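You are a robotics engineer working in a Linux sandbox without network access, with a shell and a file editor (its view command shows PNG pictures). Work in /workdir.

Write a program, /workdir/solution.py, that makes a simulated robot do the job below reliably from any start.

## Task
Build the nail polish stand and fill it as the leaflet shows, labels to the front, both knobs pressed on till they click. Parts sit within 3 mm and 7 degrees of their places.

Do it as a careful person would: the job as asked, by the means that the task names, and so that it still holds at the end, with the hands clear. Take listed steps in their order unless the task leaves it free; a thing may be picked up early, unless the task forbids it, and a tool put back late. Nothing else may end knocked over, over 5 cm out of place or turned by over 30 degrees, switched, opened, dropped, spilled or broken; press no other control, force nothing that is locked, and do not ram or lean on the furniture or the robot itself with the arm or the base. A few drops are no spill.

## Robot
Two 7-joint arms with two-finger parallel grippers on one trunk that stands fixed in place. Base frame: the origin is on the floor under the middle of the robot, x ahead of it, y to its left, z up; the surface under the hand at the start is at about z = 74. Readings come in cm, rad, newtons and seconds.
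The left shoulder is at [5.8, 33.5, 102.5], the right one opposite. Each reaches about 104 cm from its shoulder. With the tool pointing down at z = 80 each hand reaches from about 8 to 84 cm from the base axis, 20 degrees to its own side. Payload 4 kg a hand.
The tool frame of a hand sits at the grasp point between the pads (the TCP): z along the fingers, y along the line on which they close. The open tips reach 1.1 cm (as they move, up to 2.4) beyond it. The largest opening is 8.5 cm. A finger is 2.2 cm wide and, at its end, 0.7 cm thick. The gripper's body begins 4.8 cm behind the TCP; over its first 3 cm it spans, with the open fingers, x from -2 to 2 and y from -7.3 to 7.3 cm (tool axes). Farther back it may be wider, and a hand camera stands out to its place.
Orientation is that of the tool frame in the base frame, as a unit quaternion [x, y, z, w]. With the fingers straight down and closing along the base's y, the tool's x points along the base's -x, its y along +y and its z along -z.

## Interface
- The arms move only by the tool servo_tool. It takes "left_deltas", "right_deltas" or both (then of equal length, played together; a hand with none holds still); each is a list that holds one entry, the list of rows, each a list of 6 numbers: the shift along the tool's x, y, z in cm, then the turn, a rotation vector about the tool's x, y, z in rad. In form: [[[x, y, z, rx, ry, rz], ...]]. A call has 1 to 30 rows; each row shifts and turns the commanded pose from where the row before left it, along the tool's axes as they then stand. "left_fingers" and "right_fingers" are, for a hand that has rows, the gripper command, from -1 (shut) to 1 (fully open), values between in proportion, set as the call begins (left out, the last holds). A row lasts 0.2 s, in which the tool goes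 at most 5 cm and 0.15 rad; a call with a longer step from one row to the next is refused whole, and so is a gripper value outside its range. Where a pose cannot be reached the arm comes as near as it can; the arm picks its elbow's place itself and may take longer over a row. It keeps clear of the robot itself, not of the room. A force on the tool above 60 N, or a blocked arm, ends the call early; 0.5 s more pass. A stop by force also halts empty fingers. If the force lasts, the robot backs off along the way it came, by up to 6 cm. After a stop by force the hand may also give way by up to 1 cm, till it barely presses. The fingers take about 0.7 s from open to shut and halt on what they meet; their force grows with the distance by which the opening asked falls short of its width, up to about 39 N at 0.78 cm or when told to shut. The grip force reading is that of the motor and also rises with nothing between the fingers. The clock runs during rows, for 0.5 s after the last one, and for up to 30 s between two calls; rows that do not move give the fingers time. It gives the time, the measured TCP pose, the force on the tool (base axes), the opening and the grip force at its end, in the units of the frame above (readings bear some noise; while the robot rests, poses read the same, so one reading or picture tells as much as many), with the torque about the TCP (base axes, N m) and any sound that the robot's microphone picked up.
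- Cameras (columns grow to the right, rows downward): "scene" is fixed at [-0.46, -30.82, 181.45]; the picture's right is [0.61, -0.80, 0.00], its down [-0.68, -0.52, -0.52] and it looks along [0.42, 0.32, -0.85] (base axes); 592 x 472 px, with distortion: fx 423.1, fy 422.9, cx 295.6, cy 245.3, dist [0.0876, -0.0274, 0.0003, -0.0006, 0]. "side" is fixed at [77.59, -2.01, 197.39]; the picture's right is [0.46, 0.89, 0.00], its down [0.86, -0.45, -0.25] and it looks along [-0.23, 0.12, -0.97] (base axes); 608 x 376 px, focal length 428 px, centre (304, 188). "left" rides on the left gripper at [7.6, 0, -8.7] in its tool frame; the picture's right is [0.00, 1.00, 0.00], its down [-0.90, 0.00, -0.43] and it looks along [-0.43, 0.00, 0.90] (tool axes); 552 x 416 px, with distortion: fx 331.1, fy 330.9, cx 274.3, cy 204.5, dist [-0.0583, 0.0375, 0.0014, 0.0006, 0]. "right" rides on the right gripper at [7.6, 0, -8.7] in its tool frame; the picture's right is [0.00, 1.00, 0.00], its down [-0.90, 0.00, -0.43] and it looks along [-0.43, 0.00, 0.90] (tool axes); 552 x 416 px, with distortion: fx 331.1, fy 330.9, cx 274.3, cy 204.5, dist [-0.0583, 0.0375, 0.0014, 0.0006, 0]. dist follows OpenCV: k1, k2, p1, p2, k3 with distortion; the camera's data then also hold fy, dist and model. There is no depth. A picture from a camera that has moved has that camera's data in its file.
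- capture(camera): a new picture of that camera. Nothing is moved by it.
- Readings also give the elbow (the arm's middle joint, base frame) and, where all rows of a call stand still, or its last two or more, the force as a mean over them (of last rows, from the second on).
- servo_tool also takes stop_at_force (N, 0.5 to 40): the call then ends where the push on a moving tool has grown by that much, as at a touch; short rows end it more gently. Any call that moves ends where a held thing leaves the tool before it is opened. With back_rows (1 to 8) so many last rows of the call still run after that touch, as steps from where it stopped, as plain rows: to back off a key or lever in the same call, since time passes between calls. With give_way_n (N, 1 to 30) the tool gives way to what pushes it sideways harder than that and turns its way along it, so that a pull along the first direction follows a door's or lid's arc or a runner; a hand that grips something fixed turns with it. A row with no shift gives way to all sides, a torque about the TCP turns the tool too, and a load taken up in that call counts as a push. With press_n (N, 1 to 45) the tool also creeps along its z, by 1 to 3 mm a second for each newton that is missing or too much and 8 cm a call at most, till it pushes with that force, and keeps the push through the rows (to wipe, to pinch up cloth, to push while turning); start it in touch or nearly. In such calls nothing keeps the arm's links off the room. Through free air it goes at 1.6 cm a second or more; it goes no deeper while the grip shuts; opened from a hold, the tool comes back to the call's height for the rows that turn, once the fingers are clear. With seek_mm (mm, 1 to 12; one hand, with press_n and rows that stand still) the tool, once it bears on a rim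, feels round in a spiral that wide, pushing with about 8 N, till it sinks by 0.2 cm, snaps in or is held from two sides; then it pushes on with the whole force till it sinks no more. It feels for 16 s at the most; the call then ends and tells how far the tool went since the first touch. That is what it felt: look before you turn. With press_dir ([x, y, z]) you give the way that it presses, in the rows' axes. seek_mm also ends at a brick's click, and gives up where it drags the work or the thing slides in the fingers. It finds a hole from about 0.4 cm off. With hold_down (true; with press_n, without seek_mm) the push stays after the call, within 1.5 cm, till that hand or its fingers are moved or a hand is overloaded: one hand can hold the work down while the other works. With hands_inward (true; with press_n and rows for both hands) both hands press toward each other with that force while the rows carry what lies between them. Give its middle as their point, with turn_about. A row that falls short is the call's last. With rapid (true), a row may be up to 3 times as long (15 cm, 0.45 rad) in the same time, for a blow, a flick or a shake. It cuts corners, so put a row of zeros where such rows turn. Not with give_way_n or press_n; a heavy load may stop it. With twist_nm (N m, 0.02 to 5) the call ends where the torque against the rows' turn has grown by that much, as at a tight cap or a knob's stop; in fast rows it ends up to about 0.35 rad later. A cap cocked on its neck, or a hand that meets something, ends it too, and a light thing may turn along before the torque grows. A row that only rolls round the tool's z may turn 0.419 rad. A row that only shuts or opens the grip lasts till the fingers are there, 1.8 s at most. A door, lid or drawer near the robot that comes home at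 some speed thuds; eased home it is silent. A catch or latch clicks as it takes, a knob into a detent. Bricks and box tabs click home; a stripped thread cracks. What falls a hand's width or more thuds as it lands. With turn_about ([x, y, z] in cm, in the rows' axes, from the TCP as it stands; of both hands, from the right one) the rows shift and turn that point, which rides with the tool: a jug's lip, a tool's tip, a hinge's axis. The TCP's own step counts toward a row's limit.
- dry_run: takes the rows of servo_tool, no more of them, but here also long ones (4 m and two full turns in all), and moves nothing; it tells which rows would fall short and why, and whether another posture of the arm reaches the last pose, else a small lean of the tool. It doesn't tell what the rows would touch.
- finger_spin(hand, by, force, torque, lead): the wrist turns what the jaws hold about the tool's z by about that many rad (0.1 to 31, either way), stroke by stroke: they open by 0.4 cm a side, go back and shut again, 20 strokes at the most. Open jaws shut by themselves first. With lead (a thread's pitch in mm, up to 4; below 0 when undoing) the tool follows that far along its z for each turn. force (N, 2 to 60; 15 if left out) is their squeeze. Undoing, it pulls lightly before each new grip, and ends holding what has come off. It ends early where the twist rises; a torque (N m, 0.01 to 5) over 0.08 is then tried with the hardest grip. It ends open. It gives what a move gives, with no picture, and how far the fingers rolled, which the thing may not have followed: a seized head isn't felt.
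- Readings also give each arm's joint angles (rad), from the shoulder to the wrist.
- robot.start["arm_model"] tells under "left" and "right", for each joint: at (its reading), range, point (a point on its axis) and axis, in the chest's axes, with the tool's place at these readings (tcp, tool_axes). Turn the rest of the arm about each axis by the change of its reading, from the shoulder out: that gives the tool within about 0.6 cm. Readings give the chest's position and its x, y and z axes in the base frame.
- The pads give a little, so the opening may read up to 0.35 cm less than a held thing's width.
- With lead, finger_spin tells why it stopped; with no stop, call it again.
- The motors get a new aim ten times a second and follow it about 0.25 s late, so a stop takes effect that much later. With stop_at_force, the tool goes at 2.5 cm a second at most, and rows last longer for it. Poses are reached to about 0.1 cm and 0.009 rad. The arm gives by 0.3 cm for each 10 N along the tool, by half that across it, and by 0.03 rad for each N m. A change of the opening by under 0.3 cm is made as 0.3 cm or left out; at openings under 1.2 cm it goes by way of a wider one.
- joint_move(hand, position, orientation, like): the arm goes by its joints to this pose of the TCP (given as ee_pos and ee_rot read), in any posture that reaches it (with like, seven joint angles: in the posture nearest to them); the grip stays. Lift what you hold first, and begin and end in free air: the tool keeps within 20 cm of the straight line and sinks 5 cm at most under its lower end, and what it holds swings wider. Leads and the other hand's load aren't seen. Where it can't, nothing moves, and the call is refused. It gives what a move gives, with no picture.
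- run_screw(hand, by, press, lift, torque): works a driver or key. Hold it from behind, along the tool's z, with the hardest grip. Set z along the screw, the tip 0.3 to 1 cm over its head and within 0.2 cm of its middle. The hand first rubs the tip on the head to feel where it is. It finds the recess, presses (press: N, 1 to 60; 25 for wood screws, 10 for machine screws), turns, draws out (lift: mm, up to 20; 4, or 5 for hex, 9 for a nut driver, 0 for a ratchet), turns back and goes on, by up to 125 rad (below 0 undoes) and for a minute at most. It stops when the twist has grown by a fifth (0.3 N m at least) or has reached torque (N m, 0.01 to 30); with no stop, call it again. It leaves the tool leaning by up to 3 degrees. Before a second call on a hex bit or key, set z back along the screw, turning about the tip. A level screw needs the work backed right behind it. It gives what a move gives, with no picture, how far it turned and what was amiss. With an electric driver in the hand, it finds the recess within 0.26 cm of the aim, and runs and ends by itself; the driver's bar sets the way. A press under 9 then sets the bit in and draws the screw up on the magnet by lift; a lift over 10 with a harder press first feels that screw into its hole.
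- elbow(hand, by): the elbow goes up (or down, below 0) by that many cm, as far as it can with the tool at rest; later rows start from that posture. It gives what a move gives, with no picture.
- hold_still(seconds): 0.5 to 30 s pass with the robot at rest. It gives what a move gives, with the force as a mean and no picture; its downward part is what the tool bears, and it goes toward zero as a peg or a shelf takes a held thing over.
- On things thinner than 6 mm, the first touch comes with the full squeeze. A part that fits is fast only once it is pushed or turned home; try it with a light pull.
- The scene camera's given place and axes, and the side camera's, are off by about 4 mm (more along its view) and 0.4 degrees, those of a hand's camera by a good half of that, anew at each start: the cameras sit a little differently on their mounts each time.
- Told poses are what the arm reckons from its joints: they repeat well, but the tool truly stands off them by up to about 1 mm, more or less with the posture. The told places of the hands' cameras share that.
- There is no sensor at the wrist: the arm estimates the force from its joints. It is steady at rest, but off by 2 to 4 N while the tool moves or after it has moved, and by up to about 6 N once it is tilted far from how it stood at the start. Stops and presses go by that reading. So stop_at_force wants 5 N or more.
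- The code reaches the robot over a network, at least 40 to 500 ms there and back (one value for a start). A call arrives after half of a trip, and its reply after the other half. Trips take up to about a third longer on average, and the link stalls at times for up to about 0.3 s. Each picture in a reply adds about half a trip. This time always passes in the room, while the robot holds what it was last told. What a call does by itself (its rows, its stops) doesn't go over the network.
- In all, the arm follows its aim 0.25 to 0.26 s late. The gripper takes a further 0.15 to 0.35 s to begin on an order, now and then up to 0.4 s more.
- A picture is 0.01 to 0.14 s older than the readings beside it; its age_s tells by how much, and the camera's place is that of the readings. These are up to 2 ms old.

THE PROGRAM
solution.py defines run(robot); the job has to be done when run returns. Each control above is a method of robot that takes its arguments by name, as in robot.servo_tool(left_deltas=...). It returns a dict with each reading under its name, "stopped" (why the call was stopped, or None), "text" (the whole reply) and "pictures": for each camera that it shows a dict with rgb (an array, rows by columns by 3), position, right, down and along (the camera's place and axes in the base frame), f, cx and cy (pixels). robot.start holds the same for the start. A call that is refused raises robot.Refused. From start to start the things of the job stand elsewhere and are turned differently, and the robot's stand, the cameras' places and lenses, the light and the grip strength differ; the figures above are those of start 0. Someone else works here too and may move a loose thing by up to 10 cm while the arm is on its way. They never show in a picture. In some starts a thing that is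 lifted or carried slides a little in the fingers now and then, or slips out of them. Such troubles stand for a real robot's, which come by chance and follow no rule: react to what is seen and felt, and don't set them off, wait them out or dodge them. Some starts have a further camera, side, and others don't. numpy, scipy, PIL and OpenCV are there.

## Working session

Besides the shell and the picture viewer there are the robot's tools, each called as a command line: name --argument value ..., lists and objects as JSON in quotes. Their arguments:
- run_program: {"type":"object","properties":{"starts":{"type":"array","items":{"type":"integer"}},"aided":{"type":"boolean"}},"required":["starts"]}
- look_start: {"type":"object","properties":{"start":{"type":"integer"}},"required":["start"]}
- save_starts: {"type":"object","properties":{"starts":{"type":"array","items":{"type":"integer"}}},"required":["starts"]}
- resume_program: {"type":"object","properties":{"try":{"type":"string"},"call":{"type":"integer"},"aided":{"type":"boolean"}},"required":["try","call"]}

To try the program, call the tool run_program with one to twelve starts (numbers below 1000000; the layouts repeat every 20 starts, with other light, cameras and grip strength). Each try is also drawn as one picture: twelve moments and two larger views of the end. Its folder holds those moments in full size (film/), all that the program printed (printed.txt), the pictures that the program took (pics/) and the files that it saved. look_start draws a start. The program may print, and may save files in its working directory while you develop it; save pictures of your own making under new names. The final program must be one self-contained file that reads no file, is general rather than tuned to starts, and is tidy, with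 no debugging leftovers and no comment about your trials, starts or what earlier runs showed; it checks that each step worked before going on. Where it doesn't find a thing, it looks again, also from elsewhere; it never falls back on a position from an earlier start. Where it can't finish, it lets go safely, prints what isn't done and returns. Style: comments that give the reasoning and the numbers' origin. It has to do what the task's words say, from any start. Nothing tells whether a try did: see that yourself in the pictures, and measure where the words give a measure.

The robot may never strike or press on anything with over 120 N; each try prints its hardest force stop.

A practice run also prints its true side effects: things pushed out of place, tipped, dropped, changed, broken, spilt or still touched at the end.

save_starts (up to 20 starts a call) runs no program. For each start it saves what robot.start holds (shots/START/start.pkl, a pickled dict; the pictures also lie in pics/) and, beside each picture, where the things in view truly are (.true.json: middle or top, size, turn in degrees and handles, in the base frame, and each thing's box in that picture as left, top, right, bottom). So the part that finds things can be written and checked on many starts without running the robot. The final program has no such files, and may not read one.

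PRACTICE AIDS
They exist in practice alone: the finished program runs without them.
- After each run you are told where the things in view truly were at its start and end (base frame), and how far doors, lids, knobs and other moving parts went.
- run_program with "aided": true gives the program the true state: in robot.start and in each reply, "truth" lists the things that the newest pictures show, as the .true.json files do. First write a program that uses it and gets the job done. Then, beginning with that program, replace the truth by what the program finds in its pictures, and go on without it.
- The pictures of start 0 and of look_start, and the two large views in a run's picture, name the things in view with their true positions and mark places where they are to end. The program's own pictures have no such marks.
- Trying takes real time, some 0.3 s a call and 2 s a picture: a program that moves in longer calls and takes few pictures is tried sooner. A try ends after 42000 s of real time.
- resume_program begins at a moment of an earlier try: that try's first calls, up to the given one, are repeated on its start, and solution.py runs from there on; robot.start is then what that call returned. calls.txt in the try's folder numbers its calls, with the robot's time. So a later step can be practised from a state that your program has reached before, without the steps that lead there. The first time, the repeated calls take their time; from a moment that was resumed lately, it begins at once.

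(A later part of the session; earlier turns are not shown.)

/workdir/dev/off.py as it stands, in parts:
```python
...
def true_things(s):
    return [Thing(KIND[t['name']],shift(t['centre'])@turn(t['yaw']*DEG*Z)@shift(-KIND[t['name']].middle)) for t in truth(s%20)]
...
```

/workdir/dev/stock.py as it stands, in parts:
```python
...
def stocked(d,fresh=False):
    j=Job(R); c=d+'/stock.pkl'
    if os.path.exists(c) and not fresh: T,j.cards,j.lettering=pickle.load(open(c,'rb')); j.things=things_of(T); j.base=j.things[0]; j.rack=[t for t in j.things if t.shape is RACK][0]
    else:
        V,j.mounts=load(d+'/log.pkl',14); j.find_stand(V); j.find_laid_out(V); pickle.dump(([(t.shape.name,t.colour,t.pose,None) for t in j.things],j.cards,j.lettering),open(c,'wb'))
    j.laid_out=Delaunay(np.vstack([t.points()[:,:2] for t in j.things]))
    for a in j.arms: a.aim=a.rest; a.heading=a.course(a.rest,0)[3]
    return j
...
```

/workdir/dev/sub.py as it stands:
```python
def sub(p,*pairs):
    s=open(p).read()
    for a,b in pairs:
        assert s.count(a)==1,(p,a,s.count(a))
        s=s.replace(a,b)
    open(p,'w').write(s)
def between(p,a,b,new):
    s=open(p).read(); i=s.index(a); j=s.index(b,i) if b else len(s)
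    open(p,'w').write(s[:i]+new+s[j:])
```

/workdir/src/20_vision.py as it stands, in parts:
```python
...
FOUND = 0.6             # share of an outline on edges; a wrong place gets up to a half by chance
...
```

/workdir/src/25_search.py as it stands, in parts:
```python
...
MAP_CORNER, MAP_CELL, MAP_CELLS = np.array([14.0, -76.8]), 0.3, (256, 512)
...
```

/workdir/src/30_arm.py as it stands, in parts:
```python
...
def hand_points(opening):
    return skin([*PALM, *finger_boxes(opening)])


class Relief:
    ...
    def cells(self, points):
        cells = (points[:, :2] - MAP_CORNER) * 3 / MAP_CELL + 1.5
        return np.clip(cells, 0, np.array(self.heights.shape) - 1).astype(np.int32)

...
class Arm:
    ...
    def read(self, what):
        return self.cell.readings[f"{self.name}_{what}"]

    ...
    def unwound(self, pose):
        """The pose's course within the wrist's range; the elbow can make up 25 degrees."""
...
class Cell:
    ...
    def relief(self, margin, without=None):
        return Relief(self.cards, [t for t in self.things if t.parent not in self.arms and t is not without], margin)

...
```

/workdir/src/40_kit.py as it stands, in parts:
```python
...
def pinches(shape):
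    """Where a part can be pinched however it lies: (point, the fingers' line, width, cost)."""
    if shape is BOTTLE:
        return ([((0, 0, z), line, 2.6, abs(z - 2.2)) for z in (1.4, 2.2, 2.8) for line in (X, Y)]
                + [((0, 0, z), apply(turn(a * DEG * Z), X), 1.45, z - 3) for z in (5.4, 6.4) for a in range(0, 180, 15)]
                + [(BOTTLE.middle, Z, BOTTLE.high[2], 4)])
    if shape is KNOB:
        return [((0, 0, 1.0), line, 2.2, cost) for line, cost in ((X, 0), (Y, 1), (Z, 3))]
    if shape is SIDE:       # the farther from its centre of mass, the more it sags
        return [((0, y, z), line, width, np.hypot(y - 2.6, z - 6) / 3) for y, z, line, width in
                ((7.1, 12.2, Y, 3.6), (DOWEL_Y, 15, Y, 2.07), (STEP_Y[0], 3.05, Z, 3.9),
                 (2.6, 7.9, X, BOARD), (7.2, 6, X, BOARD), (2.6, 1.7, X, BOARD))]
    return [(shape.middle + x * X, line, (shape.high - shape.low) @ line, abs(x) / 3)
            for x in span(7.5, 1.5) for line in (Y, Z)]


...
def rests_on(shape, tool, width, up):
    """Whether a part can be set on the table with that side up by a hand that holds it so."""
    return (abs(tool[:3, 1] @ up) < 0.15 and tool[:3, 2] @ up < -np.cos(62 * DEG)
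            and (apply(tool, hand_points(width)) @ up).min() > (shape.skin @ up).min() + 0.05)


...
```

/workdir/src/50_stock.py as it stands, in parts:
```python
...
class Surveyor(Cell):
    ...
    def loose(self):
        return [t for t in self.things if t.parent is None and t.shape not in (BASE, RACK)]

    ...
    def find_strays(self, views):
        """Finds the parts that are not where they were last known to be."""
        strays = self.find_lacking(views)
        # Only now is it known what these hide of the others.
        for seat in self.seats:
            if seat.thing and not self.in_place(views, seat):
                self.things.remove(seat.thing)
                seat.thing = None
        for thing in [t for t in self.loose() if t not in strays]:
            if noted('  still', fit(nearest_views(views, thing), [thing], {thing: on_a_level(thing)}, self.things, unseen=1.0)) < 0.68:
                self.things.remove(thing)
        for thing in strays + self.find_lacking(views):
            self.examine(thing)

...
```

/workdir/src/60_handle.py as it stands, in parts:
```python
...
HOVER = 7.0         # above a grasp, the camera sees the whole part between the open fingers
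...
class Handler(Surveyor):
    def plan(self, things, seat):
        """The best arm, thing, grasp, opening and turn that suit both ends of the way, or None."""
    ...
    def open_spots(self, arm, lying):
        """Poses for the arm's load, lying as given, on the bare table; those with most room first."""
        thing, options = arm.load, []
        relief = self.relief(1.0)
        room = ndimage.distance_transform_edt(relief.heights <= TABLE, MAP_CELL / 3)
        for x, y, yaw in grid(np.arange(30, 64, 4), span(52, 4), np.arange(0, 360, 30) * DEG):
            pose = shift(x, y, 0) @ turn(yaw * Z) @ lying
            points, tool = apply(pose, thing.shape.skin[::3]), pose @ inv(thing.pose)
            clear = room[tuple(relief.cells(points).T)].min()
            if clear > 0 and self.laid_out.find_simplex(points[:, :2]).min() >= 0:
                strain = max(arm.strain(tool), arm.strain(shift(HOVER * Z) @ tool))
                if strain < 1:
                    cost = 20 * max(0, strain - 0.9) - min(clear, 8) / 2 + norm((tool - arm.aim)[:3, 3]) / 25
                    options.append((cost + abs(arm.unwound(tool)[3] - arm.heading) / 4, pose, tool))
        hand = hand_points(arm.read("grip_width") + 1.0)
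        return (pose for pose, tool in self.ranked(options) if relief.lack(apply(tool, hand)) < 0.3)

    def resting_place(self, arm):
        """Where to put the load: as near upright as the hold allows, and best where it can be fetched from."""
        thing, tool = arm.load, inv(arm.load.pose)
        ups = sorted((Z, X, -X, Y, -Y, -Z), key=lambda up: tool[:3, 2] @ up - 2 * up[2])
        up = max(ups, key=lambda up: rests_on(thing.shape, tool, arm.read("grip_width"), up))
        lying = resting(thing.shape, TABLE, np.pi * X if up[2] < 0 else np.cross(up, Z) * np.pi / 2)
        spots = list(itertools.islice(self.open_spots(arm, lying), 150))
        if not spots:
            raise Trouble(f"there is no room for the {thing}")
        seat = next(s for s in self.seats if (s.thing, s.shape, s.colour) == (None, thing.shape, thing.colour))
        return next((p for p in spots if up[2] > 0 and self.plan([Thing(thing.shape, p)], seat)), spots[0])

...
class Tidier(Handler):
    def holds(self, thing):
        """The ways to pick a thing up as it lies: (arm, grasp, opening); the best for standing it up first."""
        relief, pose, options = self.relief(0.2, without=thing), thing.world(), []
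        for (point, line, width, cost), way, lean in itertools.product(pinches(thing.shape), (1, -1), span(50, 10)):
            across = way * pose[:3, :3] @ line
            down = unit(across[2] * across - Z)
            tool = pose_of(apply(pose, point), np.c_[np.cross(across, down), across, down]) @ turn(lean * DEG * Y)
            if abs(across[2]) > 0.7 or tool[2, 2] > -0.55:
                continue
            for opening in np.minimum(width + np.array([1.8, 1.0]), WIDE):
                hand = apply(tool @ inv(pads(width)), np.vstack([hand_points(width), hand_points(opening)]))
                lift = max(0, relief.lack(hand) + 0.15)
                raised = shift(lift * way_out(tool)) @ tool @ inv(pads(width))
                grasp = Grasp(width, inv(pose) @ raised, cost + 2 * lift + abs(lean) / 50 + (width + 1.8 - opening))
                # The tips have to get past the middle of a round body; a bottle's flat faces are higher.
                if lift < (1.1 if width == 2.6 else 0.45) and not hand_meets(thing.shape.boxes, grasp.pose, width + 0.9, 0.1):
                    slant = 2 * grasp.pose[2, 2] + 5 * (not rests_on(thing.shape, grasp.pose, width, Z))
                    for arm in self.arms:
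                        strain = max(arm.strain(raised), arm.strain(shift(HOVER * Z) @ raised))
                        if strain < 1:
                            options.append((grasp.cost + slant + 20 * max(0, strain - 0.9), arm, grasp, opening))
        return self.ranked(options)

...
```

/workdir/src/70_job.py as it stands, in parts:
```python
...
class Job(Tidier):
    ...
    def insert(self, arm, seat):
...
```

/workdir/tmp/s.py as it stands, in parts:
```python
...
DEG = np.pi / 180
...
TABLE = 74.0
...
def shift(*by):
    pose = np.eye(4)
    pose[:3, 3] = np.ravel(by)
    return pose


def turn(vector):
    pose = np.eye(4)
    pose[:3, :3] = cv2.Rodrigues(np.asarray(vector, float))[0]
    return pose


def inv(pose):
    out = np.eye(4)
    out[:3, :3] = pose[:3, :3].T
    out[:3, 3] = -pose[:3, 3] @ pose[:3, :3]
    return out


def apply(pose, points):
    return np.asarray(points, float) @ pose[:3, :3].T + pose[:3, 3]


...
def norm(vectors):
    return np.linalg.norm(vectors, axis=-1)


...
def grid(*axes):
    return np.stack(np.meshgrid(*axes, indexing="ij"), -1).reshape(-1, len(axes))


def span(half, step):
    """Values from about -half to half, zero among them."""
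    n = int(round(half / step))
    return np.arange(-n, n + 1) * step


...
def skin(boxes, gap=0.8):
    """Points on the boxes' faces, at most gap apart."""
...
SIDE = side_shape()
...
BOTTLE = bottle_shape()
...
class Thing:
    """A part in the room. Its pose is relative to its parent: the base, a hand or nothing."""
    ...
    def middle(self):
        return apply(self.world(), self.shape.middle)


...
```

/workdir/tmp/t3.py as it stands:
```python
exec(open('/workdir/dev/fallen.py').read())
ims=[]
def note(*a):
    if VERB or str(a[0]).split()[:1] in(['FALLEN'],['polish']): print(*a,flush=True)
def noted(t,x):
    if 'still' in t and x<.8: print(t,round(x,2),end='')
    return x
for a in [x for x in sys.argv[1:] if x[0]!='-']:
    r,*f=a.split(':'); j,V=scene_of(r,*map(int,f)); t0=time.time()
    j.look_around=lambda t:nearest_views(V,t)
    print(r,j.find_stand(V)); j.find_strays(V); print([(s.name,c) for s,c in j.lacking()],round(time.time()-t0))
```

```bash
cd /workdir && cat > tmp/ed.py <<'E'
import sys; sys.path.insert(0,'/workdir/dev')
from sub import *
sub('src/50_stock.py',("unseen=1.0)) < 0.68","unseen=1.0)) < FOUND"))
sub('src/40_kit.py',("[((0, 0, 1.0), line, 2.2, cost) for line, cost in ((X, 0), (Y, 1), (Z, 3))]","[((0, 0, z), line, 2.2, z + cost) for z in (1.0, 1.35) for line, cost in ((X, 0), (Y, 1), (Z, 3))]"),
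('''    return (abs(tool[:3, 1] @ up) < 0.15 and''','''    if shape is SIDE and abs(up[0]) + abs(tool[0, 1]) < 0.9:    # on edge, it has to be held by its faces to be plumb
        return False
    return (abs(tool[:3, 1] @ up) < 0.15 and'''))
p='src/60_handle.py'
between(p,'        thing, options = arm.load, []\n        relief = self.relief(1.0)','        hand = hand_points(arm.read','''        thing, relief, options = arm.load, self.relief(0.8), []
        room = ndimage.distance_transform_edt(relief.heights <= TABLE, MAP_CELL / 3)
        places = grid(np.arange(26, 66, 2), span(56, 2), [0])
        for yaw in np.arange(0, 360, 15) * DEG:
            points = (apply(turn(yaw * Z) @ lying, thing.shape.skin[::5]) + places[:, None]).reshape(-1, 3)
            clear = room[tuple(relief.cells(points).T)] * (self.laid_out.find_simplex(points[:, :2]) >= 0)
            clear = np.minimum(clear.reshape(len(places), -1).min(1), 8)
            for place, free in zip(places, clear):
                if free > clear.max() / 3:
                    pose = shift(place) @ turn(yaw * Z) @ lying
                    tool = pose @ inv(thing.pose)
                    strain = max(arm.strain(tool), arm.strain(shift(HOVER * Z) @ tool))
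                    if strain < 1:
                        cost = 20 * max(0, strain - 0.9) - free / 2 + norm((tool - arm.aim)[:3, 3]) / 20
                        options.append((cost + abs(arm.unwound(tool)[3] - arm.heading) / 4, pose, tool))
''')
sub(p,('''        ups = sorted((Z, X, -X, Y, -Y, -Z), key=lambda up: tool[:3, 2] @ up - 2 * up[2])
        up = max(ups, key=lambda up: rests_on(thing.shape, tool, arm.read("grip_width"), up))
''','''        up = max((Z, X, -X, Y, -Y, -Z),
                 key=lambda u: rests_on(thing.shape, tool, arm.read("grip_width"), u) * (3 + 2 * u[2]) - tool[:3, 2] @ u)
'''),("abs(lean) / 50","(lean / 45) ** 2"),("slant = 2 * grasp.pose[2, 2] + 5 * (not rests_on(thing.shape, grasp.pose, width, Z))","slant = (np.arccos(-0.999 * grasp.pose[2, 2]) / (45 * DEG)) ** 2\n                    slant += 6 * (not rests_on(thing.shape, grasp.pose, width, Z))"))
E
python3 tmp/ed.py; cat > dev/plantest.py <<'E'
# offline: nominal plans and put-down spots on all recorded first surveys
exec(open('/workdir/dev/fallen.py').read())
seen=set()
for d in sorted(glob.glob('/workdir/runs/*/stock.pkl')):
    d=d[:-10]; n=int(d.split('start')[1])%20
    if n in seen or n%2!=int(sys.argv[1]): continue
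    seen.add(n); j=stocked(d); o=[]; t0=time.time(); T=true_things(n)
    for b in j.things:
        c=[t for t in T if t.shape is BOTTLE and b.shape is BOTTLE and norm(t.middle()-b.middle())<1]
        if c: b.pose=c[0].pose
    for i,seat in enumerate(j.seats):
        th=[t for t in j.loose() if (t.shape,t.colour)==(seat.shape,seat.colour)]; p=j.plan(th,seat)
        if p is None: t=th[0]; H=j.holds(t); o.append(f'NOPLAN {seat} holds {len(H)}'); arm,g,_=H[0]
        else: arm,t,g,op,spin=p
        arm.load=t; t.parent=arm; t.pose=inv(g.pose); j.readings[arm.name+'_grip_width']=g.width
        if p is None or i in(0,2,6):
            try: q=j.resting_place(arm); o.append(f'{str(seat)[:5]} {q[:2,3].round().astype(int)}'+('' if j.plan([Thing(t.shape,q)],seat) else ' UNFETCHABLE'))
            except Trouble as e: o.append(str(e))
        arm.load=None; t.parent=j.base; t.pose=seat.pose; seat.thing=t
    print(n,' | '.join(o),round(time.time()-t0),flush=True)
E
(python3 dev/plantest.py 0 > tmp/o1.txt 2>&1 &); timeout 500 python3 dev/plantest.py 1; cat tmp/o1.txt; timeout 70 python3 tmp/t3.py 016_25:113 -v | grep black | head -8
```

```text
1 side [28 -2] | three [ 42 -36] | brown [ 46 -46] 14
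3 side [60 -6] | three [ 50 -34] | NOPLAN brown bottle holds 284 | brown [ 36  14] 10
9 side [ 42  16] | three [ 54 -20] | NOPLAN three-well tier holds 96 | three [ 54 -20] | brown [ 50 -12] 9
17 side [ 38  16] | three [ 50 -22] | brown [ 44 -36] 6
19 side [ 48  36] | three [ 60 -26] | brown [ 58 -34] 105
5 side [ 54  46] | three [ 42 -16] | brown [ 40  38] 7
7 side [ 42  44] | three [ 34  10] | brown [ 32  10] 5
15 side [ 34  18] | three [ 50 -24] | brown [ 28   6] 81
0 side [ 52  40] | three [ 54 -28] | brown [ 40  32] 8
2 side [ 32  20] | three [ 34  22] | brown [ 36  18] 8
6 side [ 38   8] | three [ 38   8] | brown [ 52 -44] 12
10 side [ 26  16] | three [ 50 -28] | NOPLAN brown bottle holds 706 | brown [ 28   6] 17
12 side [ 60 -20] | three [ 56 -22] | brown [ 50 -50] 10
14 side [ 36  18] | three [ 62 -22] | brown [ 38  22] 5
16 side [ 48  46] | three [ 48  46] | brown [ 52 -28] 7
4 side [ 40  38] | three [ 50 -30] | brown [ 48 -40] 11
8 side [ 36  14] | three [ 56 -24] | brown [ 34  12] 11
18 side [ 44  38] | three [ 42 -30] | brown [ 40  40] 111
  in place black bottle 0.56 0.13
  still 0.77  still 0.67    black bottle 0.56 0.54 [ 57.804   5.518  87.171] [ 0.039 -0.021  0.999] 4
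    black bottle 0.56 0.5 [ 57.810   5.546  87.861] [ 0.091  0.094  0.991] 4
    black bottle 0.56 0.36 [ 58.702   6.376  87.010] [-0.659 -0.279 -0.698] 4
    black bottle 0.54 0.32 [ 58.797   5.530  86.714] [ 0.397  0.503 -0.768] 4
    black bottle 0.53 0.3 [ 61.674   5.151  82.275] [-0.035 -0.615  0.788] 4
    black bottle 0.52 0.34 [ 60.316   5.392  83.550] [ 0.237  0.077  0.969] 4
    black bottle 0.52 0.53 [ 54.716   6.232  84.459] [-0.113 -0.283  0.952] 4
```

```bash
cd /workdir && ls && wc -l src/*.py dev/*.py
```

```text
dev
pics
runs
shots
solution.py
src
src_014
src_021
start0
tmp
   308 src/10_geom.py
   295 src/20_vision.py
   127 src/25_search.py
   252 src/30_arm.py
   117 src/35_fallen.py
   143 src/40_kit.py
   264 src/50_stock.py
   259 src/60_handle.py
   159 src/70_job.py
    38 dev/aid.py
     9 dev/chk.py
    15 dev/drop.py
    10 dev/e1.py
    36 dev/e2.py
    41 dev/e3.py
    19 dev/e4.py
    37 dev/e5.py
    42 dev/e6.py
    31 dev/e7.py
    13 dev/fallen.py
    25 dev/mkres.py
    17 dev/mont.py
     7 dev/moved.py
   103 dev/off.py
    20 dev/plantest.py
    25 dev/rect.py
    18 dev/show.py
    10 dev/show2.py
    25 dev/stock.py
     9 dev/sub.py
    17 dev/sum.py
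    20 dev/x.py
    20 dev/x_drops.py
    31 dev/x_hand.py
    12 dev/x_knob.py
    20 dev/x_survey.py
    57 dev/xlib.py
  2651 total
```

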